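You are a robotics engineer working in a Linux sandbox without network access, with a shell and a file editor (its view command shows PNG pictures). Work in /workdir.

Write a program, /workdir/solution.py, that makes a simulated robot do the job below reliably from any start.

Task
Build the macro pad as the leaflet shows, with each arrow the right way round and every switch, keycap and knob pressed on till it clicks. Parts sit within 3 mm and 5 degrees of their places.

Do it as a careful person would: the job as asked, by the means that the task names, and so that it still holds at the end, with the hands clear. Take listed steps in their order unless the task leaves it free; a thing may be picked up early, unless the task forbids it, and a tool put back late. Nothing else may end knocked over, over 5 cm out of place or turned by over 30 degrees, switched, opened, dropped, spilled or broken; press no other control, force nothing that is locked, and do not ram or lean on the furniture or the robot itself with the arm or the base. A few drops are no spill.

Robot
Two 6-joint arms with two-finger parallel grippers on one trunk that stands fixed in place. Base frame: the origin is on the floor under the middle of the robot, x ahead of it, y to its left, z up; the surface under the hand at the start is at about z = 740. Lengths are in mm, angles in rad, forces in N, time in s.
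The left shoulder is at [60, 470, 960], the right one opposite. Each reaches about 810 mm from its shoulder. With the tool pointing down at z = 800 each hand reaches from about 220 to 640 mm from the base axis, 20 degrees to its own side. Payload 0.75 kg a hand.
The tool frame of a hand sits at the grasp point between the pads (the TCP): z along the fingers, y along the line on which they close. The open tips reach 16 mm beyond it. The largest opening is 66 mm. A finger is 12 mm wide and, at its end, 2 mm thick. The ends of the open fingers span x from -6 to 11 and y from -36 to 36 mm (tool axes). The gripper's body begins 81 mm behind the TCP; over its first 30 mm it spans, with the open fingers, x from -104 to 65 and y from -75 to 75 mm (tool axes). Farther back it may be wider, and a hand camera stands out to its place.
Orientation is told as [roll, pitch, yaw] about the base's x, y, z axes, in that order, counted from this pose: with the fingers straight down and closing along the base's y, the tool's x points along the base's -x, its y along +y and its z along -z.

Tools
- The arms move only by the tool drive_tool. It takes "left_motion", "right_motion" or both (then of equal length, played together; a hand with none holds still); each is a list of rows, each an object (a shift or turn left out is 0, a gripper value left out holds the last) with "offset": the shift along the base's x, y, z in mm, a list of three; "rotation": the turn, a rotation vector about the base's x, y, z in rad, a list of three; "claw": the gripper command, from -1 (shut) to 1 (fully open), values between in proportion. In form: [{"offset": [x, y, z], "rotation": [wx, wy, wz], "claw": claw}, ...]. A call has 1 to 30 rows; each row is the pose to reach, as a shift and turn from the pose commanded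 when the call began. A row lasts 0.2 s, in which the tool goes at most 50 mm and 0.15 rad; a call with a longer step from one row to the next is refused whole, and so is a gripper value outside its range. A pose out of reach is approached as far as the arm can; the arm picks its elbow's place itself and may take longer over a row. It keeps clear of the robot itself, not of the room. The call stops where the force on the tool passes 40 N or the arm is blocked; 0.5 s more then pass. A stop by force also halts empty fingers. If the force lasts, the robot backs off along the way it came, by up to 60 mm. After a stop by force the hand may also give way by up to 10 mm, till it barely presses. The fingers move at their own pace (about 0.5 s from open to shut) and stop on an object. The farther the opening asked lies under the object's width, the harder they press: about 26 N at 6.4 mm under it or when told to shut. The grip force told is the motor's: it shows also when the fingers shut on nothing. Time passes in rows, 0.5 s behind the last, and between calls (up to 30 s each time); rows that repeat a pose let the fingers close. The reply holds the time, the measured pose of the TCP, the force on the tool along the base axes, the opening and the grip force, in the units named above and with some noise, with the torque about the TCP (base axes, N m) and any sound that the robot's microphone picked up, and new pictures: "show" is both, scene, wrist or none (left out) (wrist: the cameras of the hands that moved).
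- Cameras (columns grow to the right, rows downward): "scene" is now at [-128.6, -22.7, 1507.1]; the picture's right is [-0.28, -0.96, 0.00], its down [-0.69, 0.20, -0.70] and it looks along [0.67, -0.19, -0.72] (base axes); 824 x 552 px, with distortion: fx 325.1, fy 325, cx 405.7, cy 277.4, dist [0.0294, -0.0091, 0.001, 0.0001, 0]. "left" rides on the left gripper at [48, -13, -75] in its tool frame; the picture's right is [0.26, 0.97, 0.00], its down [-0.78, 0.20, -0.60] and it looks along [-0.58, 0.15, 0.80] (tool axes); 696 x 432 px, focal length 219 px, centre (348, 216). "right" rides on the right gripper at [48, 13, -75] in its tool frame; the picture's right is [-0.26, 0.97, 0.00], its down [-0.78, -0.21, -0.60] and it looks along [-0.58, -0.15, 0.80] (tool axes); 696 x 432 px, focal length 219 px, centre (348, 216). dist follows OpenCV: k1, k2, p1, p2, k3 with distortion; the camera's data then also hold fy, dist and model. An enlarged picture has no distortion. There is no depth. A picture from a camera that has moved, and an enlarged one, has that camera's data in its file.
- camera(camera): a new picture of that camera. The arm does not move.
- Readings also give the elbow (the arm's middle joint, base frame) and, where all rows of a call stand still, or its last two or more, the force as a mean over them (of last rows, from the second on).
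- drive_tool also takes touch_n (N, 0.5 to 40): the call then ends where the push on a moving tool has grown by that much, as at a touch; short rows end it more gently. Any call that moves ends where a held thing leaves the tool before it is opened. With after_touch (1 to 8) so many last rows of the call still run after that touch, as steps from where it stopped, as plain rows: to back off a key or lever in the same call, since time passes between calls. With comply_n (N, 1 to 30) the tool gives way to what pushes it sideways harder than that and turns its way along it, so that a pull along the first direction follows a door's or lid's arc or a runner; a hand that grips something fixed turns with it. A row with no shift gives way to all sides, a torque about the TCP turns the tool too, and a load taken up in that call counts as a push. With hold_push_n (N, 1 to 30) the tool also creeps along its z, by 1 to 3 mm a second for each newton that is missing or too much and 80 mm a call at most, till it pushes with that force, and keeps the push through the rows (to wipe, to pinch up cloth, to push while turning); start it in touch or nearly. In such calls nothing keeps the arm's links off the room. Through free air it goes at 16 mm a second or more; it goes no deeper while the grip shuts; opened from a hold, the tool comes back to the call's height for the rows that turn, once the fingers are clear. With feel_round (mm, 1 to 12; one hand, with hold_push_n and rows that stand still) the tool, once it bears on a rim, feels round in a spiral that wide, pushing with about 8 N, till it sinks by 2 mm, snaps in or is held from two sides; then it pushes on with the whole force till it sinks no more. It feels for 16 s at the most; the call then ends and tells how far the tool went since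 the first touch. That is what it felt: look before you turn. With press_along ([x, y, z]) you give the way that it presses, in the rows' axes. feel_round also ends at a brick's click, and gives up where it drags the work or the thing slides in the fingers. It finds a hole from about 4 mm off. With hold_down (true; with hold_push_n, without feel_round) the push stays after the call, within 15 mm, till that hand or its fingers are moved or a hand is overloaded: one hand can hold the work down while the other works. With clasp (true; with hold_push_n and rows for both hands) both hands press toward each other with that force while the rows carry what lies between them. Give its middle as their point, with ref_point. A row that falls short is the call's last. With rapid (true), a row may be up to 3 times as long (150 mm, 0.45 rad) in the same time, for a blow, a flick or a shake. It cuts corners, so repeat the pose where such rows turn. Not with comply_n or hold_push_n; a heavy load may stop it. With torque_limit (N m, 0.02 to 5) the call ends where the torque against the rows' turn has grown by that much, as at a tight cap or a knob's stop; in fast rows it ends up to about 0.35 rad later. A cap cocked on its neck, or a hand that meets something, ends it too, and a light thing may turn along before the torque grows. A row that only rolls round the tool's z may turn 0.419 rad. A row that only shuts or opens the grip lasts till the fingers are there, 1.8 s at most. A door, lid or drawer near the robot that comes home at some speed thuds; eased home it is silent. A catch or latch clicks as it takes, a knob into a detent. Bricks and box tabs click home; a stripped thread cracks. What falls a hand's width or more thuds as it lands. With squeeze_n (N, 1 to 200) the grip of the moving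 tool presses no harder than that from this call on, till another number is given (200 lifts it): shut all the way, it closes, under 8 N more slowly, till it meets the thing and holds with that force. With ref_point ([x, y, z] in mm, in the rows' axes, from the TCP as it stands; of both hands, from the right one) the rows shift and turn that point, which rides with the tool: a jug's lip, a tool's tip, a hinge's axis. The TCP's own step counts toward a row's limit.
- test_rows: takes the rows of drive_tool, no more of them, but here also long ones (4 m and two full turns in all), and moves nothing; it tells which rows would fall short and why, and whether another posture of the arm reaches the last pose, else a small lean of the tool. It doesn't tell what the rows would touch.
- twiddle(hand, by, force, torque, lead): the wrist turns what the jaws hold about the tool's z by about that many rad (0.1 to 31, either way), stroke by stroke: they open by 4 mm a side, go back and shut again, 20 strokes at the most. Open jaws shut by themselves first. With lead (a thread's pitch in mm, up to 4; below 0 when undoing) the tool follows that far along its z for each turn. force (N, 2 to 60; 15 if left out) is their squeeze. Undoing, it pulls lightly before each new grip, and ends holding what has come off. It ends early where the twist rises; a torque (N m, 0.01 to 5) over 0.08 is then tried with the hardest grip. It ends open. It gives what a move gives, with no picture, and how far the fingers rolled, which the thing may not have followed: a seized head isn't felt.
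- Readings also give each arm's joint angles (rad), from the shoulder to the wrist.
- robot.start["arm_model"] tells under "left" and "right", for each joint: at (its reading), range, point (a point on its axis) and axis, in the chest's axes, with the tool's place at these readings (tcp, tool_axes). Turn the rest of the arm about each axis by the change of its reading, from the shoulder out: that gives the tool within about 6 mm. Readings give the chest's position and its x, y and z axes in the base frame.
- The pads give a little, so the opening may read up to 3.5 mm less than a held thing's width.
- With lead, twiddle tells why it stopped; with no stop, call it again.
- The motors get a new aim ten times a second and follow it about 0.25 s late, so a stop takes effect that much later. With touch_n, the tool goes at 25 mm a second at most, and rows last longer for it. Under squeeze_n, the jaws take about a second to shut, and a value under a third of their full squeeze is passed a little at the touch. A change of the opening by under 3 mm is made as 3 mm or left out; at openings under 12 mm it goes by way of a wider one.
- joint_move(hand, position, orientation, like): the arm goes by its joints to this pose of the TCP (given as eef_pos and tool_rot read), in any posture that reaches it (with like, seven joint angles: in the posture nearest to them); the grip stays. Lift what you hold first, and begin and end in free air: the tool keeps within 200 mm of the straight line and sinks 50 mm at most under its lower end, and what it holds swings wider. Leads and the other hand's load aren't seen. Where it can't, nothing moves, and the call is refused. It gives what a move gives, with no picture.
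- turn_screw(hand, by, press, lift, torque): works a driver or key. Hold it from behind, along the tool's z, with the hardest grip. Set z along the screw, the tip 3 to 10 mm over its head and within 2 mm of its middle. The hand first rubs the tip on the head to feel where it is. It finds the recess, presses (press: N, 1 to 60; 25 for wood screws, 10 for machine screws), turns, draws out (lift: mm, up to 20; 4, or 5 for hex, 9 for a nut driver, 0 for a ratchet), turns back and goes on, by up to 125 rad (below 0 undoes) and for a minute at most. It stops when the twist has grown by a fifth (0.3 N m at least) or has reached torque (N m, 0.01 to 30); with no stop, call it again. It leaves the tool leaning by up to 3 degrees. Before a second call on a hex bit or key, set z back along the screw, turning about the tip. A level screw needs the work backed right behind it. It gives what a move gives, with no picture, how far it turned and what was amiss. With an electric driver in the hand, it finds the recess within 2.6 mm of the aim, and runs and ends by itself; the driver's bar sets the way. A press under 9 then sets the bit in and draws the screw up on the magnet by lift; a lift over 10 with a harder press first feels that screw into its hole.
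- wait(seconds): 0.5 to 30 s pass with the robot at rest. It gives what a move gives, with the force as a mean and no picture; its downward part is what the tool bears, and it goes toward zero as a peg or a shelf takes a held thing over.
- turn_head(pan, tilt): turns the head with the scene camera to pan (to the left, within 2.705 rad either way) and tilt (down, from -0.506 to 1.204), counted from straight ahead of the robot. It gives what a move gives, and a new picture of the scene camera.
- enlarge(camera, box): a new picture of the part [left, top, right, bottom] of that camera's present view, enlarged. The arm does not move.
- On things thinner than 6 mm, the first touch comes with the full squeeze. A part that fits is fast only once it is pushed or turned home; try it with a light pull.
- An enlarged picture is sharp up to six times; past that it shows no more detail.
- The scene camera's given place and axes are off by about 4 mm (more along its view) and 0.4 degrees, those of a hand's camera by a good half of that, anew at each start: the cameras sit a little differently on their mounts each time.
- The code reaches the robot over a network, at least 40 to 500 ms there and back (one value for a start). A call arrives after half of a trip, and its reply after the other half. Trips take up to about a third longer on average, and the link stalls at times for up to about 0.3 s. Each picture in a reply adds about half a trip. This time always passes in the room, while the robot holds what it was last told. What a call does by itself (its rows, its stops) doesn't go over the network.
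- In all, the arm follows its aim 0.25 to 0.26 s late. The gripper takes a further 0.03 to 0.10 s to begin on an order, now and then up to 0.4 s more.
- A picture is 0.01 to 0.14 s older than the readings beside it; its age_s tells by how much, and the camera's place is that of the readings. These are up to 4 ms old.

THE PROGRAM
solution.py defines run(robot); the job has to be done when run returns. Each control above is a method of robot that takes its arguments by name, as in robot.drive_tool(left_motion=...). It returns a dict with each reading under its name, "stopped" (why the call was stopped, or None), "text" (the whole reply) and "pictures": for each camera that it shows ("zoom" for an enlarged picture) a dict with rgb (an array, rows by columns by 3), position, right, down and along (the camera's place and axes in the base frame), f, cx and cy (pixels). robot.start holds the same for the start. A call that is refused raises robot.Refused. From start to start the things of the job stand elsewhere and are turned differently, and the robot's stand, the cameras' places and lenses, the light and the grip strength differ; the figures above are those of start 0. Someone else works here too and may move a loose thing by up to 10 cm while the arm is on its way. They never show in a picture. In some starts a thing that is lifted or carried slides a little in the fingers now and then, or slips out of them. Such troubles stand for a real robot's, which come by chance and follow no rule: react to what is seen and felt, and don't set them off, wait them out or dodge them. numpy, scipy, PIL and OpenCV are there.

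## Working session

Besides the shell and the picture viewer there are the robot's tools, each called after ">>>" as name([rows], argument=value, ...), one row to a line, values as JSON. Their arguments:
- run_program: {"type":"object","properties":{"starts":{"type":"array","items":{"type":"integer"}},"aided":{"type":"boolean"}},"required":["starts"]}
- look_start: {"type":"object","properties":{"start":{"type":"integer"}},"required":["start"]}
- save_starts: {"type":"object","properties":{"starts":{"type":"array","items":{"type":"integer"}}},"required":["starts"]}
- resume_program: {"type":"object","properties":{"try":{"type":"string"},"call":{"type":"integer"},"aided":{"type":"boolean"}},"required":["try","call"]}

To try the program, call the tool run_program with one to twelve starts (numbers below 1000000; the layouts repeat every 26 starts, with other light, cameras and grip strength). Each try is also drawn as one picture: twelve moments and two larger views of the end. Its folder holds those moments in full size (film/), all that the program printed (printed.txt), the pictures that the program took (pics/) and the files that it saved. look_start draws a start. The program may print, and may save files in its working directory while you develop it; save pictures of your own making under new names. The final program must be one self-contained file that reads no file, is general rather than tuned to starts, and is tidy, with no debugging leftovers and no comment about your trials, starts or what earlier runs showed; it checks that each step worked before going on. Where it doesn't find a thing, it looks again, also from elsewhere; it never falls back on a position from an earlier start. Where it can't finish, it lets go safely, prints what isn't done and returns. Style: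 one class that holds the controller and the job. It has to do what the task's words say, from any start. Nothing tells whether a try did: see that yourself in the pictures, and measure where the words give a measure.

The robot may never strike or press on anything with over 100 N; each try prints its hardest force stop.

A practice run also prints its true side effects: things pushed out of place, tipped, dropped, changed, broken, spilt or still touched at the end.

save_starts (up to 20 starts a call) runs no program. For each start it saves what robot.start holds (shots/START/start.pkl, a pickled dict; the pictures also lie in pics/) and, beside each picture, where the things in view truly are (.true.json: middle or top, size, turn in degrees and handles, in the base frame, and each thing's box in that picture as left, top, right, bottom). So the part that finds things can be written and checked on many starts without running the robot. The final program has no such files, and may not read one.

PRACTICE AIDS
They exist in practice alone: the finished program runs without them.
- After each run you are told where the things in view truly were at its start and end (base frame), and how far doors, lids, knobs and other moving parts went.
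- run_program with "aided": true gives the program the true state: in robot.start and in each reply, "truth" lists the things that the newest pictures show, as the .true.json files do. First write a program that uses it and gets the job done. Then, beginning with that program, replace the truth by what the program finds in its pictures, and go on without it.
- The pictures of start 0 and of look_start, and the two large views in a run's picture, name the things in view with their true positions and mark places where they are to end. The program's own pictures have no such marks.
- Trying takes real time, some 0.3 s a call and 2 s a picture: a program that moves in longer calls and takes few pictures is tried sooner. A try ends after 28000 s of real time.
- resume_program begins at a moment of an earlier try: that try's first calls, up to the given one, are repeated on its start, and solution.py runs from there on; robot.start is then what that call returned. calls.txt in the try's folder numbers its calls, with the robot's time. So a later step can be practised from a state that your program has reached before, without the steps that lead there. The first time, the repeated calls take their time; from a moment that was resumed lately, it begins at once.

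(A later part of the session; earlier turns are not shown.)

>>> run_program(starts=[1056,292,296,297,298,299,300,301,302,303,304,305], aided=true)

```text
start 1056: the program ran to its end; ended at 3397 s after 1095 calls; force stops 4, the hardest at 49 N; side effects: none; picture: runs/052_start1056/film.png
truly, at the start (base frame, mm): macro pad case middle [528.0, -6.0, 750.0], turned 4.0 degrees; keypad circuit board middle [565.0, 82.0, 749.0], turned -177.0 degrees; switch plate middle [315.0, -53.0, 756.0], turned -113.0 degrees; key switch middle [454.0, 72.0, 748.0], turned -127.0 degrees; red keycap middle [499.0, -83.0, 746.0], turned -24.0 degrees; key switch middle [420.0, 34.0, 748.0], turned -110.0 degrees; orange keycap middle [554.0, -156.0, 746.0], turned 180.0 degrees; key switch middle [476.0, 217.0, 748.0], turned -64.0 degrees; yellow keycap middle [451.0, -145.0, 746.0], turned -95.0 degrees; key switch middle [390.0, 138.0, 748.0], turned -95.0 degrees; green keycap middle [445.0, -97.0, 746.0], turned -111.0 degrees; key switch middle [469.0, 144.0, 748.0], turned -59.0 degrees; blue keycap middle [387.0, -192.0, 746.0], turned 96.0 degrees; key switch middle [520.0, 180.0, 748.0], turned -102.0 degrees; purple keycap middle [512.0, -182.0, 746.0], turned 137.0 degrees; gold knob middle [611.0, 125.0, 748.0], turned 4.0 degrees
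truly, at the end (base frame, mm): macro pad case middle [388.0, -83.0, 750.0], turned 68.0 degrees; keypad circuit board middle [386.0, -81.0, 761.0], turned 68.0 degrees; switch plate middle [386.0, -81.0, 756.0], turned 68.0 degrees; key switch middle [391.0, -106.0, 762.0], turned 70.0 degrees; red keycap middle [464.0, -204.0, 746.0], turned -103.0 degrees; key switch middle [381.0, -129.0, 762.0], turned 158.0 degrees; orange keycap middle [360.0, -100.0, 770.0], turned 62.0 degrees; key switch middle [400.0, -83.0, 762.0], turned -110.0 degrees; yellow keycap middle [451.0, -145.0, 746.0], turned -95.0 degrees; key switch middle [375.0, -73.0, 762.0], turned -112.0 degrees; green keycap middle [337.0, -159.0, 746.0], turned 31.0 degrees; key switch middle [356.0, -119.0, 762.0], turned -23.0 degrees; blue keycap middle [391.0, -106.0, 769.0], turned 68.0 degrees; key switch middle [366.0, -96.0, 762.0], turned 158.0 degrees; purple keycap middle [512.0, -182.0, 746.0], turned 137.0 degrees; gold knob middle [611.0, 125.0, 748.0], turned 4.0 degrees
Trouble: the green has slipped out
Trouble: stopped in row 3 (right hand): the force on the tool passed its limit at 49 N (the readings are from after the stop); the commanded pose is now the measured one
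Trouble: stopped in row 3 (right hand): the force on the tool passed its limit at 48 N (the readings are from after the stop); the commanded pose is now the measured one
Trouble: the switch does not snap
Trouble: stopped in row 3 (right hand): the force on the tool passed its limit at 43 N (the readings are from after the stop); the commanded pose is now the measured one
Trouble: the switch does not snap
Trouble: stopped in row 3 (right hand): the force on the tool passed its limit at 49 N (the readings are from after the stop); the commanded pose is now the measured one
Trouble: the switch does not snap
Trouble: the switch has slipped out
Trouble: the orange has slipped out
Trouble: the orange is not where it was
Trouble: the orange is not where it was
Trouble: the orange is not where it was
Trouble: the orange is not where it was
Trouble: the orange is not where it was
Trouble: the orange is not where it was
Trouble: the orange is not where it was
Trouble: the orange is not where it was
Trouble: the orange is not to be seen
Trouble: the orange is not to be seen
Trouble: the orange is not where it was
Not built in: orange, red, green, yellow, purple, gold, silver
(cap drop in fly)B-B-B+P+s+s-???s+s+s+s+s(switch drop in press)!c+c(cap drop in settle) real 4624

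start 292: the program ran to its end; ended at 1196 s after 510 calls; force stops 0; side effects: none; picture: runs/052_start292/film.png
truly, at the start (base frame, mm): macro pad case middle [474.0, 110.0, 750.0], turned 139.0 degrees; keypad circuit board middle [333.0, 302.0, 761.0], turned -162.0 degrees; switch plate middle [337.0, -58.0, 756.0], turned -90.0 degrees; red keycap middle [528.0, -36.0, 746.0], turned 158.0 degrees; key switch middle [392.0, 219.0, 748.0], turned -61.0 degrees; orange keycap middle [472.0, -25.0, 746.0], turned -103.0 degrees; key switch middle [401.0, 329.0, 748.0], turned -61.0 degrees; yellow keycap middle [586.0, -42.0, 746.0], turned -135.0 degrees; key switch middle [467.0, 213.0, 748.0], turned -108.0 degrees; green keycap middle [342.0, 34.0, 746.0], turned -69.0 degrees; key switch middle [585.0, 195.0, 748.0], turned -109.0 degrees; blue keycap middle [472.0, -64.0, 746.0], turned 86.0 degrees; key switch middle [584.0, 156.0, 748.0], turned -82.0 degrees; purple keycap middle [419.0, -103.0, 746.0], turned -77.0 degrees; gold knob middle [474.0, 306.0, 748.0], turned 146.0 degrees; silver knob middle [655.0, -104.0, 748.0], turned -54.0 degrees
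truly, at the end (base frame, mm): macro pad case middle [349.0, 56.0, 750.0], turned 15.0 degrees; keypad circuit board middle [348.0, 58.0, 761.0], turned 14.0 degrees; switch plate middle [348.0, 58.0, 756.0], turned 14.0 degrees; red keycap middle [300.0, 60.0, 769.0], turned 103.0 degrees; key switch middle [307.0, 34.0, 762.0], turned -74.0 degrees; orange keycap middle [324.0, 66.0, 769.0], turned 15.0 degrees; key switch middle [324.0, 66.0, 762.0], turned -166.0 degrees; yellow keycap middle [349.0, 72.0, 769.0], turned -167.0 degrees; key switch middle [355.0, 46.0, 762.0], turned -165.0 degrees; green keycap middle [307.0, 34.0, 769.0], turned 14.0 degrees; blue keycap middle [331.0, 40.0, 769.0], turned 15.0 degrees; purple keycap middle [355.0, 46.0, 769.0], turned 14.0 degrees; gold knob middle [384.0, 81.0, 769.0], turned -174.0 degrees; silver knob middle [390.0, 55.0, 769.0], turned 19.0 degrees; scorched fan middle [335.0, 420.0, 750.0], turned -90.0 degrees; fan shroud middle [343.0, 610.0, 758.0], turned -90.0 degrees
Trouble: the case has slipped out
Trouble: the switch has slipped out
Trouble: the blue has slipped out
Trouble: the silver has slipped out
The macro pad is built.
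B+(case drop in move_pad)P+s+s+s+s(switch drop in settle)!s+s+c+c(cap drop in feel_in)c+c+c+c+c+k+k(knob drop in follow_down)! real 2162

start 296: the program ran to its end; ended at 1193 s after 544 calls; force stops 0; side effects: none; picture: runs/052_start296/film.png
truly, at the start (base frame, mm): macro pad case middle [460.0, 56.0, 750.0], turned -85.0 degrees; keypad circuit board middle [586.0, 59.0, 749.0], turned -104.0 degrees; switch plate middle [297.0, -69.0, 756.0], turned -96.0 degrees; key switch middle [410.0, 241.0, 748.0], turned -128.0 degrees; red keycap middle [520.0, -107.0, 746.0], turned -96.0 degrees; key switch middle [329.0, 50.0, 748.0], turned -96.0 degrees; orange keycap middle [473.0, -72.0, 746.0], turned 39.0 degrees; key switch middle [412.0, 180.0, 748.0], turned -95.0 degrees; yellow keycap middle [448.0, -179.0, 746.0], turned 1.0 degrees; key switch middle [469.0, 225.0, 748.0], turned -103.0 degrees; green keycap middle [385.0, -82.0, 746.0], turned -8.0 degrees; key switch middle [539.0, 224.0, 748.0], turned -104.0 degrees; blue keycap middle [510.0, -150.0, 746.0], turned -47.0 degrees; key switch middle [545.0, 172.0, 748.0], turned -87.0 degrees; purple keycap middle [458.0, -130.0, 746.0], turned -94.0 degrees; gold knob middle [593.0, 190.0, 748.0], turned 55.0 degrees
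truly, at the end (base frame, mm): macro pad case middle [388.0, 8.0, 750.0], turned -31.0 degrees; keypad circuit board middle [390.0, 10.0, 761.0], turned -31.0 degrees; switch plate middle [390.0, 10.0, 756.0], turned -31.0 degrees; key switch middle [401.0, 20.0, 762.0], turned 148.0 degrees; red keycap middle [358.0, 46.0, 769.0], turned -33.0 degrees; key switch middle [365.0, 10.0, 762.0], turned -31.0 degrees; orange keycap middle [380.0, 33.0, 769.0], turned -31.0 degrees; key switch middle [380.0, 33.0, 762.0], turned -121.0 degrees; yellow keycap middle [401.0, 20.0, 769.0], turned -32.0 degrees; key switch middle [344.0, 23.0, 762.0], turned -120.0 degrees; green keycap middle [344.0, 23.0, 769.0], turned -32.0 degrees; key switch middle [387.0, -3.0, 762.0], turned -121.0 degrees; blue keycap middle [365.0, 10.0, 769.0], turned -31.0 degrees; key switch middle [358.0, 46.0, 762.0], turned -120.0 degrees; purple keycap middle [387.0, -3.0, 769.0], turned -31.0 degrees; gold knob middle [432.0, 1.0, 769.0], turned 71.0 degrees
Trouble: the board has slipped out
Trouble: the board is not where it was
Trouble: the switch has slipped out
Trouble: the blue has slipped out
Trouble: the gold has slipped out
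The macro pad is built.
(board drop in fly)B+P+s+s(switch drop in feel_in)!s+s+s+s+c(cap drop in settle)c+c+c+c+c+c+k+(knob drop in let_go)k+ real 2030

start 297: the program ran to its end; ended at 1136 s after 533 calls; force stops 0; side effects: none; picture: runs/052_start297/film.png
truly, at the start (base frame, mm): macro pad case middle [507.0, 66.0, 750.0], turned 62.0 degrees; keypad circuit board middle [350.0, 201.0, 764.0], turned 8.0 degrees; switch plate middle [333.0, -49.0, 756.0], turned -73.0 degrees; key switch middle [406.0, 241.0, 748.0], turned -100.0 degrees; red keycap middle [578.0, -55.0, 746.0], turned 49.0 degrees; key switch middle [397.0, 192.0, 748.0], turned -100.0 degrees; orange keycap middle [413.0, 5.0, 746.0], turned 155.0 degrees; key switch middle [567.0, 233.0, 748.0], turned -127.0 degrees; yellow keycap middle [620.0, -40.0, 746.0], turned -83.0 degrees; key switch middle [398.0, 131.0, 748.0], turned -85.0 degrees; green keycap middle [332.0, 56.0, 746.0], turned -123.0 degrees; key switch middle [480.0, 232.0, 748.0], turned -114.0 degrees; blue keycap middle [443.0, -41.0, 746.0], turned -61.0 degrees; key switch middle [469.0, 281.0, 748.0], turned -72.0 degrees; purple keycap middle [428.0, -141.0, 746.0], turned -64.0 degrees; gold knob middle [625.0, 136.0, 748.0], turned 77.0 degrees
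truly, at the end (base frame, mm): macro pad case middle [393.0, 38.0, 750.0], turned -53.0 degrees; keypad circuit board middle [396.0, 40.0, 761.0], turned -53.0 degrees; switch plate middle [396.0, 40.0, 756.0], turned -53.0 degrees; key switch middle [358.0, 69.0, 762.0], turned 128.0 degrees; red keycap middle [379.0, 85.0, 769.0], turned 37.0 degrees; key switch middle [387.0, 29.0, 762.0], turned 126.0 degrees; orange keycap middle [394.0, 65.0, 769.0], turned -53.0 degrees; key switch middle [372.0, 49.0, 762.0], turned 128.0 degrees; yellow keycap middle [409.0, 45.0, 769.0], turned 126.0 degrees; key switch middle [379.0, 85.0, 762.0], turned -143.0 degrees; green keycap middle [358.0, 69.0, 769.0], turned -54.0 degrees; key switch middle [394.0, 65.0, 762.0], turned 127.0 degrees; blue keycap middle [372.0, 49.0, 769.0], turned -52.0 degrees; key switch middle [409.0, 45.0, 762.0], turned -54.0 degrees; purple keycap middle [387.0, 29.0, 769.0], turned -54.0 degrees; gold knob middle [431.0, 16.0, 769.0], turned -67.0 degrees
Trouble: the switch is not where it was
Trouble: the switch has slipped out
Trouble: the switch has slipped out
Trouble: the purple has slipped out
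The macro pad is built.
B+P+s+s+s+s+s(switch drop in feel_in)!s+(switch drop in let_go)c+c+c+c(cap drop in feel_in)c+c+c+k+k+ real 2076

start 298: the program ran to its end; ended at 1118 s after 488 calls; force stops 0; side effects: none; picture: runs/052_start298/film.png
truly, at the start (base frame, mm): macro pad case middle [535.0, 1.0, 750.0], turned -170.0 degrees; keypad circuit board middle [414.0, 39.0, 749.0], turned 91.0 degrees; switch plate middle [306.0, -40.0, 756.0], turned -93.0 degrees; key switch middle [349.0, 262.0, 748.0], turned -74.0 degrees; red keycap middle [538.0, -97.0, 746.0], turned -98.0 degrees; key switch middle [451.0, 95.0, 748.0], turned -93.0 degrees; orange keycap middle [424.0, -91.0, 746.0], turned 130.0 degrees; key switch middle [451.0, 136.0, 748.0], turned -69.0 degrees; yellow keycap middle [609.0, -119.0, 746.0], turned 37.0 degrees; key switch middle [610.0, 171.0, 748.0], turned -56.0 degrees; green keycap middle [466.0, -92.0, 746.0], turned 124.0 degrees; key switch middle [446.0, 265.0, 748.0], turned -116.0 degrees; blue keycap middle [369.0, -81.0, 746.0], turned -116.0 degrees; key switch middle [487.0, 130.0, 748.0], turned -122.0 degrees; purple keycap middle [387.0, -118.0, 746.0], turned 88.0 degrees; gold knob middle [624.0, 241.0, 748.0], turned -22.0 degrees
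truly, at the end (base frame, mm): macro pad case middle [388.0, 35.0, 750.0], turned 112.0 degrees; keypad circuit board middle [386.0, 35.0, 761.0], turned 112.0 degrees; switch plate middle [386.0, 35.0, 756.0], turned 112.0 degrees; key switch middle [391.0, -13.0, 762.0], turned 23.0 degrees; red keycap middle [391.0, -13.0, 769.0], turned 23.0 degrees; key switch middle [381.0, 10.0, 762.0], turned -157.0 degrees; orange keycap middle [381.0, 10.0, 769.0], turned 112.0 degrees; key switch middle [372.0, 33.0, 762.0], turned -68.0 degrees; yellow keycap middle [372.0, 33.0, 769.0], turned 24.0 degrees; key switch middle [416.0, -3.0, 762.0], turned -68.0 degrees; green keycap middle [416.0, -3.0, 769.0], turned 111.0 degrees; key switch middle [397.0, 43.0, 762.0], turned 111.0 degrees; blue keycap middle [406.0, 20.0, 769.0], turned 112.0 degrees; key switch middle [406.0, 20.0, 762.0], turned -157.0 degrees; purple keycap middle [397.0, 43.0, 769.0], turned 112.0 degrees; gold knob middle [358.0, 67.0, 769.0], turned -133.0 degrees
Trouble: the plate has slipped out
Trouble: the switch has slipped out
Trouble: the purple has slipped out
Trouble: the yellow has slipped out
The macro pad is built.
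B+(plate drop in fly)P+s+s+s+s(switch drop in press)!s+s+c+c+c+c+c(cap drop in press)c+(cap drop in fly)c+k+k+ real 1934

start 299: the program ran to its end; ended at 1310 s after 600 calls; force stops 0; side effects: none; picture: runs/052_start299/film.png
truly, at the start (base frame, mm): macro pad case middle [551.0, -79.0, 750.0], turned 107.0 degrees; keypad circuit board middle [381.0, 76.0, 759.0], turned 177.0 degrees; switch plate middle [318.0, -137.0, 756.0], turned -89.0 degrees; key switch middle [414.0, 112.0, 748.0], turned -84.0 degrees; red keycap middle [598.0, -198.0, 746.0], turned -97.0 degrees; key switch middle [420.0, 62.0, 748.0], turned -84.0 degrees; orange keycap middle [435.0, -94.0, 746.0], turned -43.0 degrees; key switch middle [462.0, -46.0, 748.0], turned -113.0 degrees; yellow keycap middle [476.0, -266.0, 746.0], turned -91.0 degrees; key switch middle [482.0, 31.0, 748.0], turned -112.0 degrees; green keycap middle [405.0, -186.0, 746.0], turned 92.0 degrees; key switch middle [394.0, 6.0, 748.0], turned -73.0 degrees; blue keycap middle [375.0, -221.0, 746.0], turned -86.0 degrees; key switch middle [560.0, 49.0, 748.0], turned -124.0 degrees; purple keycap middle [434.0, -135.0, 746.0], turned 142.0 degrees; gold knob middle [602.0, 100.0, 748.0], turned 115.0 degrees
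truly, at the end (base frame, mm): macro pad case middle [478.0, -185.0, 750.0], turned 68.0 degrees; keypad circuit board middle [475.0, -184.0, 761.0], turned 68.0 degrees; switch plate middle [475.0, -184.0, 756.0], turned 68.0 degrees; key switch middle [445.0, -222.0, 762.0], turned 158.0 degrees; red keycap middle [445.0, -222.0, 769.0], turned 158.0 degrees; orange keycap middle [455.0, -198.0, 769.0], turned 68.0 degrees; key switch middle [464.0, -175.0, 762.0], turned -113.0 degrees; yellow keycap middle [464.0, -175.0, 769.0], turned -24.0 degrees; green keycap middle [470.0, -232.0, 769.0], turned 67.0 degrees; key switch middle [470.0, -232.0, 762.0], turned -111.0 degrees; blue keycap middle [480.0, -209.0, 769.0], turned 67.0 degrees; key switch middle [455.0, -198.0, 762.0], turned -113.0 degrees; purple keycap middle [489.0, -186.0, 769.0], turned 67.0 degrees; gold knob middle [478.0, -142.0, 769.0], turned 1.0 degrees; silver knob middle [503.0, -152.0, 769.0], turned -134.0 degrees; green plug middle [297.0, -394.0, 748.0], turned 90.0 degrees
Trouble: the switch has slipped out
Trouble: the switch has slipped out
Trouble: the blue has slipped out
Trouble: the yellow has slipped out
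The macro pad is built.
B+P+s+s+s+s(switch drop in feel_in)s(switch drop in settle)s+s+s-!c+c(cap drop in feel_in)c+c(cap drop in feel_in)c-c+c+c+c+k+k+ real 2228

start 300: the program ran to its end; ended at 895 s after 447 calls; force stops 0; side effects: none; picture: runs/052_start300/film.png
truly, at the start (base frame, mm): macro pad case middle [461.0, -18.0, 750.0], turned -84.0 degrees; keypad circuit board middle [578.0, -54.0, 749.0], turned 119.0 degrees; switch plate middle [309.0, -46.0, 756.0], turned -107.0 degrees; key switch middle [275.0, 133.0, 748.0], turned -58.0 degrees; red keycap middle [542.0, -102.0, 746.0], turned -97.0 degrees; key switch middle [408.0, 152.0, 748.0], turned -125.0 degrees; orange keycap middle [473.0, -161.0, 746.0], turned -41.0 degrees; key switch middle [490.0, 79.0, 748.0], turned -94.0 degrees; yellow keycap middle [512.0, -224.0, 746.0], turned 78.0 degrees; key switch middle [384.0, 76.0, 748.0], turned -97.0 degrees; green keycap middle [392.0, -161.0, 746.0], turned -123.0 degrees; key switch middle [401.0, 202.0, 748.0], turned -64.0 degrees; blue keycap middle [465.0, -242.0, 746.0], turned -73.0 degrees; key switch middle [524.0, 133.0, 748.0], turned -116.0 degrees; purple keycap middle [289.0, -197.0, 746.0], turned -106.0 degrees; gold knob middle [589.0, 126.0, 748.0], turned -29.0 degrees
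truly, at the end (base frame, mm): macro pad case middle [405.0, -20.0, 750.0], turned -57.0 degrees; keypad circuit board middle [408.0, -19.0, 761.0], turned -57.0 degrees; switch plate middle [408.0, -19.0, 756.0], turned -57.0 degrees; key switch middle [407.0, 6.0, 762.0], turned -58.0 degrees; red keycap middle [394.0, 27.0, 769.0], turned -147.0 degrees; key switch middle [385.0, -9.0, 762.0], turned -146.0 degrees; orange keycap middle [407.0, 6.0, 769.0], turned -58.0 degrees; key switch middle [421.0, -15.0, 762.0], turned -148.0 degrees; yellow keycap middle [421.0, -15.0, 769.0], turned -145.0 degrees; key switch middle [394.0, 27.0, 762.0], turned -147.0 degrees; green keycap middle [371.0, 12.0, 769.0], turned -56.0 degrees; key switch middle [399.0, -29.0, 762.0], turned -147.0 degrees; blue keycap middle [385.0, -9.0, 769.0], turned -57.0 degrees; key switch middle [371.0, 12.0, 762.0], turned -147.0 degrees; purple keycap middle [399.0, -29.0, 769.0], turned -56.0 degrees; gold knob middle [441.0, -45.0, 769.0], turned -81.0 degrees
Trouble: the case has slipped out
The macro pad is built.
B-B-B+P+(case drop in move_pad)s+s+s+s+s+s+c+c+c+c+c+c+k+k-! real 1745

start 301: the program ran to its end; ended at 1117 s after 531 calls; force stops 0; side effects: none; picture: runs/052_start301/film.png
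truly, at the start (base frame, mm): macro pad case middle [443.0, 32.0, 750.0], turned 89.0 degrees; keypad circuit board middle [294.0, 167.0, 757.0], turned 95.0 degrees; switch plate middle [312.0, -114.0, 756.0], turned -103.0 degrees; key switch middle [400.0, 200.0, 748.0], turned -81.0 degrees; red keycap middle [471.0, -191.0, 746.0], turned 2.0 degrees; key switch middle [409.0, 147.0, 748.0], turned -56.0 degrees; orange keycap middle [370.0, 26.0, 746.0], turned 71.0 degrees; key switch middle [444.0, 205.0, 748.0], turned -100.0 degrees; yellow keycap middle [490.0, -95.0, 746.0], turned -156.0 degrees; key switch middle [541.0, 87.0, 748.0], turned -87.0 degrees; green keycap middle [408.0, -74.0, 746.0], turned 170.0 degrees; key switch middle [545.0, 181.0, 748.0], turned -101.0 degrees; blue keycap middle [573.0, -177.0, 746.0], turned -119.0 degrees; key switch middle [546.0, 144.0, 748.0], turned -76.0 degrees; purple keycap middle [384.0, -189.0, 746.0], turned 174.0 degrees; gold knob middle [586.0, 198.0, 748.0], turned 64.0 degrees
truly, at the end (base frame, mm): macro pad case middle [382.0, 25.0, 750.0], turned 35.0 degrees; keypad circuit board middle [380.0, 27.0, 761.0], turned 35.0 degrees; switch plate middle [381.0, 27.0, 756.0], turned 35.0 degrees; key switch middle [371.0, 4.0, 762.0], turned -53.0 degrees; red keycap middle [335.0, 12.0, 769.0], turned 34.0 degrees; key switch middle [376.0, 41.0, 762.0], turned -55.0 degrees; orange keycap middle [355.0, 26.0, 769.0], turned 36.0 degrees; key switch middle [391.0, 19.0, 762.0], turned -55.0 degrees; yellow keycap middle [376.0, 41.0, 769.0], turned -146.0 degrees; key switch middle [335.0, 12.0, 762.0], turned -53.0 degrees; green keycap middle [350.0, -10.0, 769.0], turned 34.0 degrees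; key switch middle [350.0, -10.0, 762.0], turned -143.0 degrees; blue keycap middle [371.0, 4.0, 769.0], turned 35.0 degrees; purple keycap middle [391.0, 19.0, 769.0], turned 34.0 degrees; gold knob middle [405.0, 61.0, 769.0], turned 102.0 degrees; silver knob middle [421.0, 39.0, 769.0], turned -32.0 degrees
Trouble: the board is not where it was
Trouble: the switch has slipped out
Trouble: the fingers have missed the switch
Trouble: the blue has slipped out
Trouble: the silver has slipped out
The macro pad is built.
B-B+P+s+s+s+s(switch drop in press)s+s+c+c(cap drop in feel_in)c+c+c+c+c+k+k(knob drop in feel_in)! real 1958

start 302: the program ran to its end; ended at 1822 s after 806 calls; force stops 0; side effects: none; picture: runs/052_start302/film.png
truly, at the start (base frame, mm): macro pad case middle [528.0, -6.0, 750.0], turned 4.0 degrees; keypad circuit board middle [565.0, 82.0, 749.0], turned -177.0 degrees; switch plate middle [315.0, -53.0, 756.0], turned -113.0 degrees; key switch middle [454.0, 72.0, 748.0], turned -127.0 degrees; red keycap middle [499.0, -83.0, 746.0], turned -24.0 degrees; key switch middle [420.0, 34.0, 748.0], turned -110.0 degrees; orange keycap middle [554.0, -156.0, 746.0], turned 180.0 degrees; key switch middle [476.0, 217.0, 748.0], turned -64.0 degrees; yellow keycap middle [451.0, -145.0, 746.0], turned -95.0 degrees; key switch middle [390.0, 138.0, 748.0], turned -95.0 degrees; green keycap middle [445.0, -97.0, 746.0], turned -111.0 degrees; key switch middle [469.0, 144.0, 748.0], turned -59.0 degrees; blue keycap middle [387.0, -192.0, 746.0], turned 96.0 degrees; key switch middle [520.0, 180.0, 748.0], turned -102.0 degrees; purple keycap middle [512.0, -182.0, 746.0], turned 137.0 degrees; gold knob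 middle [611.0, 125.0, 748.0], turned 4.0 degrees
truly, at the end (base frame, mm): macro pad case middle [394.0, -79.0, 750.0], turned 65.0 degrees; keypad circuit board middle [392.0, -78.0, 761.0], turned 65.0 degrees; switch plate middle [392.0, -78.0, 756.0], turned 65.0 degrees; key switch middle [382.0, -69.0, 762.0], turned -116.0 degrees; red keycap middle [361.0, -114.0, 769.0], turned -115.0 degrees; key switch middle [385.0, -125.0, 762.0], turned 156.0 degrees; orange keycap middle [371.0, -91.0, 769.0], turned 65.0 degrees; key switch middle [396.0, -103.0, 762.0], turned 155.0 degrees; yellow keycap middle [382.0, -69.0, 769.0], turned -25.0 degrees; key switch middle [371.0, -91.0, 762.0], turned -114.0 degrees; green keycap middle [385.0, -125.0, 769.0], turned 65.0 degrees; key switch middle [361.0, -114.0, 762.0], turned -114.0 degrees; blue keycap middle [396.0, -103.0, 769.0], turned 65.0 degrees; key switch middle [406.0, -80.0, 762.0], turned -114.0 degrees; purple keycap middle [406.0, -80.0, 769.0], turned 65.0 degrees; gold knob middle [397.0, -36.0, 769.0], turned 28.0 degrees
Trouble: the case has slipped out
Trouble: the case has slipped out
Trouble: the switch has slipped out
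Trouble: stopped in row 14 (right hand): the held thing left the tool; the commanded pose is now the measured one
Trouble: stopped in row 3 (right hand): the held thing left the tool; the commanded pose is now the measured one
Trouble: the fingers have missed the switch
Trouble: the fingers have missed the switch
Trouble: the hand does not get to its place
Trouble: the blue has slipped out
Trouble: the orange is not where it was
The macro pad is built.
(case drop in move_pad)(case drop in move_pad)B-B-B+P-P-P+s+s(switch drop in settle)s+s+s+s+s+c(cap drop in press)c-c+c+c+c+c+k+kkk+ real 2930

start 303: the program ran to its end; ended at 1892 s after 743 calls; force stops 0; side effects: none; picture: runs/052_start303/film.png
truly, at the start (base frame, mm): macro pad case middle [541.0, 188.0, 750.0], turned 178.0 degrees; keypad circuit board middle [351.0, 180.0, 759.0], turned -134.0 degrees; switch plate middle [354.0, 34.0, 756.0], turned -92.0 degrees; key switch middle [407.0, 293.0, 748.0], turned -65.0 degrees; red keycap middle [642.0, 115.0, 746.0], turned 106.0 degrees; key switch middle [471.0, 331.0, 748.0], turned -97.0 degrees; orange keycap middle [414.0, 36.0, 746.0], turned 39.0 degrees; key switch middle [573.0, 368.0, 748.0], turned -91.0 degrees; yellow keycap middle [547.0, -13.0, 746.0], turned 34.0 degrees; key switch middle [519.0, 300.0, 748.0], turned -89.0 degrees; green keycap middle [469.0, 0.0, 746.0], turned 7.0 degrees; key switch middle [499.0, 372.0, 748.0], turned -113.0 degrees; blue keycap middle [538.0, -58.0, 746.0], turned 173.0 degrees; key switch middle [583.0, 313.0, 748.0], turned -67.0 degrees; purple keycap middle [435.0, -65.0, 746.0], turned 94.0 degrees; gold knob middle [655.0, 256.0, 748.0], turned -94.0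 degrees
truly, at the end (base frame, mm): macro pad case middle [460.0, 210.0, 750.0], turned -99.0 degrees; keypad circuit board middle [463.0, 209.0, 761.0], turned -99.0 degrees; switch plate middle [463.0, 209.0, 756.0], turned -99.0 degrees; key switch middle [483.0, 252.0, 762.0], turned -11.0 degrees; red keycap middle [483.0, 252.0, 769.0], turned 173.0 degrees; key switch middle [476.0, 203.0, 762.0], turned -98.0 degrees; orange keycap middle [479.0, 228.0, 769.0], turned -98.0 degrees; key switch middle [453.0, 232.0, 762.0], turned -10.0 degrees; yellow keycap middle [476.0, 203.0, 769.0], turned -9.0 degrees; key switch middle [457.0, 256.0, 762.0], turned -99.0 degrees; green keycap middle [457.0, 256.0, 769.0], turned -99.0 degrees; key switch middle [449.0, 207.0, 762.0], turned -8.0 degrees; blue keycap middle [453.0, 232.0, 769.0], turned -99.0 degrees; key switch middle [479.0, 228.0, 762.0], turned -100.0 degrees; purple keycap middle [449.0, 207.0, 769.0], turned -99.0 degrees; gold knob middle [470.0, 167.0, 769.0], turned 144.0 degrees
Trouble: stopped in row 5 (left hand): the held thing left the tool; the commanded pose is now the measured one
Trouble: the blue has slipped out
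Trouble: the blue has slipped out
Trouble: the purple has slipped out
Trouble: the yellow has slipped out
Trouble: the hand does not get to its place
Trouble: the yellow is not where it was
The macro pad is built.
B+P+s+s+s+s+s+s+c+(cap drop in travel)c(cap drop in press)c-c(cap drop in press)c+c+c(cap drop in feel_in)c+c+k+k+ real 2887

start 304: the program ran to its end; ended at 1081 s after 527 calls; force stops 0; side effects: none; picture: runs/052_start304/film.png
truly, at the start (base frame, mm): macro pad case middle [536.0, 97.0, 750.0], turned 12.0 degrees; keypad circuit board middle [478.0, -96.0, 755.0], turned -41.0 degrees; switch plate middle [314.0, -26.0, 756.0], turned -101.0 degrees; key switch middle [399.0, 248.0, 748.0], turned -138.0 degrees; red keycap middle [592.0, -74.0, 746.0], turned -63.0 degrees; key switch middle [418.0, 183.0, 748.0], turned -75.0 degrees; orange keycap middle [486.0, -10.0, 746.0], turned 71.0 degrees; key switch middle [449.0, 246.0, 748.0], turned -60.0 degrees; yellow keycap middle [529.0, -162.0, 746.0], turned 92.0 degrees; key switch middle [428.0, 131.0, 748.0], turned -53.0 degrees; green keycap middle [420.0, -59.0, 746.0], turned -156.0 degrees; key switch middle [475.0, 182.0, 748.0], turned -89.0 degrees; blue keycap middle [397.0, -202.0, 746.0], turned -149.0 degrees; key switch middle [537.0, 228.0, 748.0], turned -61.0 degrees; purple keycap middle [316.0, -131.0, 746.0], turned -71.0 degrees; gold knob middle [593.0, 197.0, 748.0], turned 142.0 degrees
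truly, at the end (base frame, mm): macro pad case middle [400.0, 50.0, 750.0], turned -77.0 degrees; keypad circuit board middle [402.0, 51.0, 761.0], turned -77.0 degrees; switch plate middle [402.0, 51.0, 756.0], turned -77.0 degrees; key switch middle [405.0, 99.0, 762.0], turned -167.0 degrees; red keycap middle [405.0, 99.0, 769.0], turned 13.0 degrees; key switch middle [411.0, 75.0, 762.0], turned -77.0 degrees; orange keycap middle [411.0, 75.0, 769.0], turned -77.0 degrees; key switch middle [379.0, 93.0, 762.0], turned -77.0 degrees; yellow keycap middle [416.0, 50.0, 769.0], turned 13.0 degrees; key switch middle [390.0, 44.0, 762.0], turned -78.0 degrees; green keycap middle [379.0, 93.0, 769.0], turned -75.0 degrees; key switch middle [416.0, 50.0, 762.0], turned -167.0 degrees; blue keycap middle [384.0, 68.0, 769.0], turned -77.0 degrees; key switch middle [384.0, 68.0, 762.0], turned -77.0 degrees; purple keycap middle [390.0, 44.0, 769.0], turned -77.0 degrees; gold knob middle [425.0, 15.0, 769.0], turned 61.0 degrees
Trouble: the red has slipped out
Trouble: the silver is not where it was
The macro pad is built.
B+P-P-P+s+s+s+s+s+s+c+c+c+c+c+(cap drop in let_go)c+k+kkk+ real 1890

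start 305: the program ran to its end; ended at 951 s after 426 calls; force stops 0; side effects: none; picture: runs/052_start305/film.png
truly, at the start (base frame, mm): macro pad case middle [479.0, -26.0, 750.0], turned 166.0 degrees; keypad circuit board middle [445.0, 152.0, 765.0], turned -106.0 degrees; switch plate middle [309.0, -83.0, 756.0], turned -93.0 degrees; key switch middle [414.0, 198.0, 748.0], turned -78.0 degrees; red keycap middle [434.0, -172.0, 746.0], turned -104.0 degrees; orange keycap middle [530.0, -114.0, 746.0], turned -64.0 degrees; yellow keycap middle [493.0, -162.0, 746.0], turned -114.0 degrees; green keycap middle [429.0, -119.0, 746.0], turned -81.0 degrees; key switch middle [549.0, 184.0, 748.0], turned -96.0 degrees; blue keycap middle [478.0, -207.0, 746.0], turned 119.0 degrees; key switch middle [517.0, 68.0, 748.0], turned -121.0 degrees; purple keycap middle [432.0, -214.0, 746.0], turned 81.0 degrees; gold knob middle [571.0, 148.0, 748.0], turned -2.0 degrees; silver knob middle [537.0, -190.0, 748.0], turned 37.0 degrees; plate rest middle [309.0, -83.0, 747.0], turned -93.0 degrees; board rest middle [330.0, 85.0, 747.0], turned -90.0 degrees
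truly, at the end (base frame, mm): macro pad case middle [392.0, -10.0, 750.0], turned 87.0 degrees; keypad circuit board middle [390.0, -9.0, 761.0], turned 87.0 degrees; switch plate middle [390.0, -9.0, 756.0], turned 87.0 degrees; key switch middle [375.0, -30.0, 762.0], turned -1.0 degrees; red keycap middle [374.0, -55.0, 769.0], turned -93.0 degrees; orange keycap middle [375.0, -30.0, 769.0], turned 88.0 degrees; yellow keycap middle [376.0, -5.0, 769.0], turned -93.0 degrees; green keycap middle [401.0, -56.0, 769.0], turned 87.0 degrees; key switch middle [376.0, -5.0, 762.0], turned -93.0 degrees; blue keycap middle [402.0, -31.0, 769.0], turned 86.0 degrees; purple keycap middle [403.0, -6.0, 769.0], turned 87.0 degrees; gold knob middle [378.0, 31.0, 769.0], turned 38.0 degrees; silver knob middle [405.0, 30.0, 769.0], turned 52.0 degrees; fan shroud middle [343.0, 510.0, 758.0], turned -90.0 degrees; scorched fan middle [335.0, 320.0, 750.0], turned -90.0 degrees; green plug middle [297.0, -294.0, 748.0], turned 90.0 degrees
Trouble: the switch has slipped out
Trouble: the case has slipped out
The macro pad is built.
B+P+s+s+s+s+s(switch drop in feel_in)!s+c+(case drop in move_pad)c+c+c+c+c+k+k-! real 1756
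```

```bash
cd /workdir && cp final_v13.py solution.py; grep -v "^      \(drv\|rel\)\|^     fit\|adopt\|^    load\|survey missing" runs/052_start1056/log.txt | cut -c1-210 | head -150
```

```text
   fingers True [ 2.82  3.08 -2.16]
   fingers True [-0.88 -0.67  1.63]
   errors [ 0.8  0.5 -0.3 -2.7 -0.6  3.3 -0.1  0. ] -0.3
   errors [ 0.4  0.2 -0.6 -0.6  0.1  0.4 -0.1  0.1] 0.1
[34 66s] station 77.1 stay [161.8] pad [529.  -3.] 4 cpu 6
[34 66s] take red right  tool tilt 0.3 lean -0.0 cost 5.7 at [500. -82. 740.] 66 tilt 0 stop (array([ 468., -200.]), -12)
[48 114s] take green right  tool tilt 0.0 lean -0.0 cost 4.9 at [446. -96. 740.] -110 tilt 0 stop (array([ 340., -160.]), 31)
[55 133s] DROP green move_pad/shift/put_down/fly [ 338. -156.  784.]
[58 138s] MISHAP the green has slipped out
[58 138s] RECOVER
[69 149s] station 58.8 stay [159.8] pad [529.  -3.] 4 cpu 6
[69 149s] take case right  tool tilt 0.45 lean 0.0 cost 58.8 at [529.  -3. 740.] 4 tilt 0 stop (array([401., -72.]), 74)
[80 190s] take board left  tool tilt 0.43 lean 0.0 cost 4.6 at [563.  83. 743.] -177 tilt 1 stop None
[102 242s] laid board [ 2.7 -0.4  4.   0.4 -3.6  0.4] False
[111 251s] take board right  tool tilt 0.22 lean -0.0 cost 0.5 at [405. -69. 754.] 72 tilt 4 stop None
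[113 265s] laid board [ 3.1 -0.5  2.7 -1.2 -5.4  0.3] False
[130 298s] laid board [ 0.7 -0.5 -1.3 -0.1 -0.6 -0. ] True
[138 305s] take plate right  tool tilt 0.0 lean -0.0 cost 0.8 at [316. -52. 754.] -112 tilt 0 stop None
[156 352s] laid plate [-0.4  0.   0.2  0.2  0.2  0.1] True
[165 362s] station 46.1 stay [42.2] pad [401. -72.] 72 cpu 4
[165 362s] take switch right  tool tilt 0.3 lean 0.0 cost 3.3 at [422.  35. 740.] 70 tilt 0 stop None
[174 395s] feel switch span 460 q [ 0.92  0.65  1.62 -0.41  0.79  1.53] tilt 0.32 ()
   !! 181 None heard: snap
[181 414s] pressed switch True
[184 419s] take switch left  tool tilt 0.3 lean 0.0 cost 6.9 at [477. 218. 740.] 25 tilt 0 stop None
[194 447s] feel switch span 574 q [ 1.06  1.02  0.86 -0.14  1.03 -2.4 ] tilt 0.29 ()
[202 467s] pressed switch False
   !! 216 stopped in row 3 (right hand): the force on the tool passed its limit at 49 N (the readings are from after the stop); the commanded pose is now the measured one stopped in row 3 (right hand): the forc
[216 502s] MISHAP stopped in row 3 (right hand): the force on the tool passed its limit at 49 N (the readings are from after the stop); the commanded pose is now the measured one
[216 502s] RECOVER
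   !! 235 stopped in row 3 (right hand): the force on the tool passed its limit at 48 N (the readings are from after the stop); the commanded pose is now the measured one stopped in row 3 (right hand): the forc
[235 538s] MISHAP stopped in row 3 (right hand): the force on the tool passed its limit at 48 N (the readings are from after the stop); the commanded pose is now the measured one
[235 538s] RECOVER
[253 572s] pressed None False
[255 575s] MISHAP the switch does not snap
[255 575s] RECOVER
   !! 273 stopped in row 3 (right hand): the force on the tool passed its limit at 43 N (the readings are from after the stop); the commanded pose is now the measured one stopped in row 3 (right hand): the forc
[273 608s] MISHAP stopped in row 3 (right hand): the force on the tool passed its limit at 43 N (the readings are from after the stop); the commanded pose is now the measured one
[273 608s] RECOVER
[291 642s] pressed None False
[293 645s] MISHAP the switch does not snap
[293 645s] RECOVER
   !! 311 stopped in row 3 (right hand): the force on the tool passed its limit at 49 N (the readings are from after the stop); the commanded pose is now the measured one stopped in row 3 (right hand): the forc
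[311 679s] MISHAP stopped in row 3 (right hand): the force on the tool passed its limit at 49 N (the readings are from after the stop); the commanded pose is now the measured one
[311 679s] RECOVER
[329 714s] pressed None False
[331 717s] MISHAP the switch does not snap
[331 717s] RECOVER
     spot 344 switch [332. -50. 748.] [(0.6, 194, 104, '', [332.0, -49.0, 751.0]), (0.44, 182, 154, '', [330.0, -52.0, 746.0]), (0.38, 179, 90, 'R', [333.0, -48.0, 748.0])]
     spot 346 switch [332. -49. 751.] [(0.62, 213, 128, '', [331.0, -50.0, 751.0]), (0.55, 210, 106, '', [331.0, -49.0, 752.0]), (0.55, 200, 89, '', [332.0, -49.0, 752.0])]
[346 752s] inspect switch [332. -50. 748.] True ([332.0, -49.0, 752.0], 104) true ([331.0, -48.0, 751.0], 102, -43.0)
[346 752s] take switch left ROUGH tool tilt 0.6 lean -0.0 cost 27.1 at [328. -53. 753.] 46 tilt 104 stop None
[356 786s] free spot [466. 207. 744.] tilt 23
     spot 364 switch [392. 138. 746.] [(0.73, 242, 0, 'R', [391.0, 139.0, 746.0]), (0.65, 213, 176, '', [391.0, 139.0, 747.0]), (0.47, 182, 150, '', [392.0, 139.0, 743.0])]
[364 809s] inspect switch [392. 138. 746.] True ([391.0, 139.0, 746.0], 0) true ([390.0, 138.0, 748.0], 0, -95.0)
[364 809s] take switch left  tool tilt 0.0 lean 0.0 cost 4.7 at [391. 139. 740.] -5 tilt 0 stop (array([292.,   8.]), -3)
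     spot 378 switch [292.  10. 746.] [(0.75, 245, 1, 'R', [292.0, 11.0, 746.0]), (0.57, 217, 179, 'R', [292.0, 10.0, 749.0]), (0.57, 211, 165, '', [293.0, 11.0, 747.0])]
[378 846s] inspect switch [292.  10. 746.] True ([292.0, 11.0, 746.0], 0) true ([290.0, 10.0, 748.0], 0, -93.0)
[378 846s] take switch right  tool tilt 0.15 lean 0.0 cost 0.4 at [292.  11. 740.] -3 tilt 0 stop None
[388 872s] feel switch span 493 q [ 0.87  0.73  1.44  0.07  0.83 -0.38] tilt 0.15 ()
   !! 394 None heard: snap
[394 889s] pressed switch True
     spot 401 switch [468. 207. 746.] [(0.75, 245, 0, 'R', [466.0, 209.0, 746.0]), (0.64, 214, 176, '', [466.0, 209.0, 747.0]), (0.45, 182, 154, '', [467.0, 209.0, 742.0])]
[401 906s] inspect switch [468. 207. 746.] True ([466.0, 209.0, 746.0], 0) true ([464.0, 207.0, 748.0], 0, -37.0)
[401 906s] take switch left  tool tilt 0.15 lean 0.0 cost 6.1 at [466. 209. 740.] -127 tilt 0 stop (array([292.,  -8.]), -145)
     spot 416 switch [293.  -9. 746.] [(0.68, 243, 1, 'R', [295.0, -10.0, 746.0]), (0.5, 216, 179, 'R', [295.0, -10.0, 749.0]), (0.57, 213, 162, '', [295.0, -10.0, 746.0])]
[416 949s] inspect switch [293.  -9. 746.] True ([295.0, -10.0, 746.0], 0) true ([293.0, -12.0, 748.0], 0, -55.0)
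[416 949s] take switch right  tool tilt 0.0 lean 0.0 cost 0.3 at [295. -10. 740.] -55 tilt 0 stop None
[425 974s] feel switch span 529 q [ 0.84  0.83  1.22  0.    1.08 -0.39] tilt 0.01 ()
   !! 432 None heard: snap
[432 993s] pressed switch True
     spot 439 switch [457.  72. 746.] [(0.79, 241, 1, 'R', [456.0, 73.0, 746.0]), (0.57, 216, 180, 'R', [456.0, 73.0, 749.0]), (0.61, 213, 162, '', [456.0, 73.0, 747.0])]
[439 1013s] inspect switch [457.  72. 746.] True ([456.0, 73.0, 746.0], 0) true ([454.0, 72.0, 748.0], 0, -127.0)
[439 1013s] take switch left  tool tilt 0.15 lean 0.0 cost 6.0 at [456.  73. 740.] -37 tilt 0 stop (array([292.,  -8.]), 172)
     spot 457 switch [291.  -7. 746.] [(0.64, 244, 0, 'R', [291.0, -8.0, 746.0]), (0.46, 209, 146, 'R', [292.0, -6.0, 749.0]), (0.56, 212, 164, '', [292.0, -8.0, 747.0])]
[457 1065s] inspect switch [291.  -7. 746.] True ([291.0, -8.0, 746.0], 0) true ([289.0, -10.0, 748.0], 0, 81.0)
[457 1065s] take switch right  tool tilt 0.0 lean 0.0 cost 0.0 at [291.  -8. 740.] -9 tilt 0 stop None
[467 1091s] feel switch span 502 q [ 0.83  0.75  1.39 -0.    1.   -0.39] tilt 0.01 ()
   !! 473 None heard: snap
[473 1108s] pressed switch True
     spot 480 switch [523. 181. 746.] [(0.8, 242, 1, 'R', [522.0, 182.0, 746.0]), (0.67, 212, 179, '', [522.0, 182.0, 746.0]), (0.61, 212, 162, '', [522.0, 182.0, 746.0])]
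[480 1125s] inspect switch [523. 181. 746.] True ([522.0, 182.0, 746.0], 0) true ([520.0, 180.0, 748.0], 0, -102.0)
[480 1125s] take switch left  tool tilt 0.15 lean 0.0 cost 5.6 at [522. 182. 740.] -102 tilt 0 stop (array([292., -16.]), 178)
     spot 496 switch [292. -17. 746.] [(0.64, 244, 0, 'R', [293.0, -16.0, 746.0]), (0.63, 215, 176, '', [293.0, -15.0, 747.0]), (0.52, 212, 156, '', [293.0, -15.0, 748.0])]
[496 1171s] inspect switch [292. -17. 746.] True ([293.0, -16.0, 746.0], 0) true ([291.0, -17.0, 748.0], 0, 178.0)
[496 1171s] take switch right  tool tilt 0.0 lean 0.0 cost 0.3 at [293. -16. 740.] 88 tilt 0 stop None
[506 1196s] feel switch span 492 q [ 0.88  0.72  1.45  0.01  0.98 -0.31] tilt 0.01 ()
   !! 513 None heard: snap
[513 1216s] pressed switch True
     spot 520 switch [472. 145. 746.] [(0.72, 243, 0, 'R', [472.0, 145.0, 746.0]), (0.64, 213, 175, '', [472.0, 145.0, 747.0]), (0.46, 181, 151, '', [472.0, 145.0, 743.0])]
[520 1233s] inspect switch [472. 145. 746.] True ([472.0, 145.0, 746.0], 0) true ([469.0, 144.0, 748.0], 0, -59.0)
[520 1233s] take switch left  tool tilt 0.0 lean 0.0 cost 5.0 at [472. 145. 740.] -150 tilt 0 stop (array([292.,   0.]), -152)
     spot 534 switch [293.  -1. 746.] [(0.7, 244, 1, 'R', [294.0, -0.0, 746.0]), (0.54, 217, 180, 'R', [294.0, 0.0, 749.0]), (0.5, 212, 153, '', [294.0, 0.0, 748.0])]
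[534 1273s] inspect switch [293.  -1. 746.] True ([294.0, -0.0, 746.0], 0) true ([292.0, -2.0, 748.0], 0, -62.0)
[534 1273s] take switch right  tool tilt 0.0 lean 0.0 cost 0.1 at [294.  -0. 740.] 28 tilt 0 stop None
[542 1295s] feel switch span 467 q [ 0.86  0.65  1.59  0.02  0.92 -0.32] tilt 0.01 ()
[549 1314s] DROP switch build_in/snap_on/press/press [ 358. -115.  777.]
[552 1319s] MISHAP the switch has slipped out
[552 1319s] RECOVER
     spot 565 switch [ 361. -113.  767.] [(0.57, 164, 179, 'R', [356.0, -119.0, 768.0]), (0.55, 169, 1, 'R', [357.0, -119.0, 764.0]), (0.55, 130, 157, '', [357.0, -119.0, 765.0])]
     spot 568 switch [ 356. -119.  768.] [(0.63, 147, 1, '', [356.0, -117.0, 762.0]), (0.33, 161, 146, 'R', [350.0, -118.0, 768.0]), (0.32, 160, 19, '', [353.0, -117.0, 763.0])]
[568 1360s] inspect switch [ 361. -113.  767.] True ([356.0, -118.0, 762.0], 1) true ([355.0, -119.0, 763.0], 0, -23.0)
   !! 573 None heard: snap
[573 1388s] pressed None True
[575 1390s] station 18.0 stay [11.4] pad [387. -81.] 68 cpu 3
[575 1390s] take blue right  tool tilt 0.0 lean 0.0 cost 0.1 at [ 389. -192.  740.] 96 tilt 0 stop None
[583 1409s] feel blue span 495 q [ 0.82  0.72  1.43  0.02  0.99 -0.37] tilt 0.01 ()
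   !! 588 None heard: snap
[588 1427s] pressed blue True
[591 1432s] take orange right  tool tilt 0.15 lean 0.0 cost 2.9 at [ 556. -155.  740.] -180 tilt 0 stop None
[601 1454s] feel orange span 518 q [ 0.89  0.79  1.3  -0.03  1.22 -0.28] tilt 0.16 ()
[602 1458s] DROP orange snap_on/feel_in/feel_in/settle [363. -95. 790.]
[605 1463s] MISHAP the orange has slipped out
[605 1463s] RECOVER
     spot 618 orange [363. -96. 767.] [(0.5, 142, 113, '', [361.0, -99.0, 770.0]), (0.45, 147, 17, '', [363.0, -99.0, 769.0]), (0.43, 150, 90, '', [359.0, -96.0, 767.0])]
     spot 621 orange [361. -99. 770.] [(0.42, 169, 157, '', [360.0, -96.0, 770.0]), (0.42, 133, 9, '', [361.0, -98.0, 770.0]), (0.38, 130, 135, '', [364.0, -99.0, 773.0])]
[621 1503s] inspect orange [363. -96. 767.] False False true ([360.0, -100.0, 770.0], 26, 62.0)
     spot 624 orange [ 360. -101.  767.] [(0.46, 158, 112, '', [363.0, -99.0, 769.0]), (0.52, 103, 84, '', [362.0, -98.0, 768.0]), (0.36, 190, 157, '', [365.0, -101.0, 771.0])]
     spot 627 orange [363. -99. 769.] [(0.4, 166, 155, '', [361.0, -96.0, 769.0]), (0.42, 131, 10, '', [362.0, -98.0, 768.0]), (0.41, 125, 67, '', [362.0, -97.0, 768.0])]
[627 1540s] inspect orange [ 360. -101.  767.] True ([365.0, -99.0, 770.0], 152) true ([360.0, -100.0, 770.0], 26, 62.0)
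[627 1540s] take orange right ROUGH tool tilt 0.6 lean 0.0 cost 33.6 at [ 362. -100.  775.] -17 tilt 152 stop None
[629 1560s] MISHAP the orange is not where it was
[629 1560s] RECOVER
     spot 642 orange [ 358. -101.  767.] [(0.47, 154, 112, '', [363.0, -99.0, 769.0]), (0.6, 93, 77, '', [361.0, -98.0, 770.0]), (0.37, 186, 157, '', [364.0, -101.0, 771.0])]
     spot 645 orange [363. -99. 769.] [(0.43, 169, 157, '', [361.0, -96.0, 770.0]), (0.44, 125, 9, '', [362.0, -98.0, 769.0]), (0.37, 129, 136, '', [364.0, -101.0, 771.0])]
[645 1603s] inspect orange [ 358. -101.  767.] True ([364.0, -99.0, 771.0], 152) true ([360.0, -100.0, 770.0], 26, 62.0)
[645 1603s] take orange right ROUGH tool tilt 0.45 lean 0.0 cost 35.0 at [ 362. -100.  776.] -18 tilt 152 stop None
[647 1623s] MISHAP the orange is not where it was
[647 1623s] RECOVER
     spot 660 orange [ 358. -101.  767.] [(0.48, 158, 112, '', [363.0, -99.0, 769.0]), (0.53, 101, 84, '', [361.0, -98.0, 768.0]), (0.39, 187, 157, '', [364.0, -101.0, 771.0])]
     spot 663 orange [363. -99. 769.] [(0.42, 170, 157, '', [360.0, -96.0, 770.0]), (0.42, 131, 9, '', [361.0, -98.0, 769.0]), (0.41, 125, 67, '', [361.0, -97.0, 768.0])]
[663 1667s] inspect orange [ 358. -101.  767.] True ([364.0, -99.0, 771.0], 151) true ([360.0, -100.0, 770.0], 26, 62.0)
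[663 1667s] take orange right ROUGH tool tilt 0.6 lean 0.0 cost 35.6 at [ 362. -100.  775.] 163 tilt 151 stop None
[665 1686s] MISHAP the orange is not where it was
[665 1686s] RECOVER
     spot 678 orange [ 358. -101.  767.] [(0.47, 157, 112, '', [363.0, -99.0, 769.0]), (0.57, 93, 83, '', [361.0, -97.0, 768.0]), (0.4, 175, 129, '', [363.0, -99.0, 769.0])]
     spot 681 orange [363. -99. 769.] [(0.41, 171, 156, '', [360.0, -96.0, 769.0]), (0.42, 125, 9, '', [361.0, -98.0, 769.0]), (0.36, 143, 135, '', [364.0, -101.0, 771.0])]
[681 1729s] inspect orange [ 358. -101.  767.] True ([364.0, -99.0, 770.0], 152) true ([360.0, -100.0, 770.0], 26, 62.0)
[681 1729s] take orange right ROUGH tool tilt 0.33 lean -0.14 cost 36.7 at [ 362. -100.  775.] -106 tilt 152 stop None
[683 1749s] MISHAP the orange is not where it was
[683 1749s] RECOVER
     spot 696 orange [ 358. -101.  767.] [(0.46, 158, 112, '', [362.0, -99.0, 769.0]), (0.55, 95, 84, '', [360.0, -98.0, 768.0]), (0.36, 188, 157, '', [364.0, -101.0, 771.0])]
     spot 699 orange [362. -99. 769.] [(0.42, 172, 157, '', [360.0, -97.0, 770.0]), (0.4, 133, 9, '', [361.0, -98.0, 769.0]), (0.38, 132, 135, '', [365.0, -100.0, 772.0])]
[699 1793s] inspect orange [ 358. -101.  767.] True ([364.0, -99.0, 771.0], 152) true ([360.0, -100.0, 770.0], 26, 62.0)
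[699 1793s] take orange left ROUGH tool tilt 0.66 lean -0.24 cost 36.9 at [ 362. -100.  776.] -17 tilt 152 stop None
[702 1820s] MISHAP the orange is not where it was
[702 1820s] RECOVER
     spot 715 orange [ 358. -101.  767.] [(0.48, 150, 112, '', [362.0, -99.0, 769.0]), (0.57, 90, 82, '', [361.0, -97.0, 768.0]), (0.37, 187, 157, '', [364.0, -101.0, 771.0])]
     spot 718 orange [362. -99. 769.] [(0.41, 170, 157, '', [360.0, -96.0, 770.0]), (0.44, 125, 9, '', [361.0, -98.0, 769.0]), (0.39, 128, 67, '', [361.0, -98.0, 769.0])]
[718 1865s] inspect orange [ 358. -101.  767.] True ([364.0, -99.0, 770.0], 152) true ([360.0, -100.0, 770.0], 26, 62.0)
```

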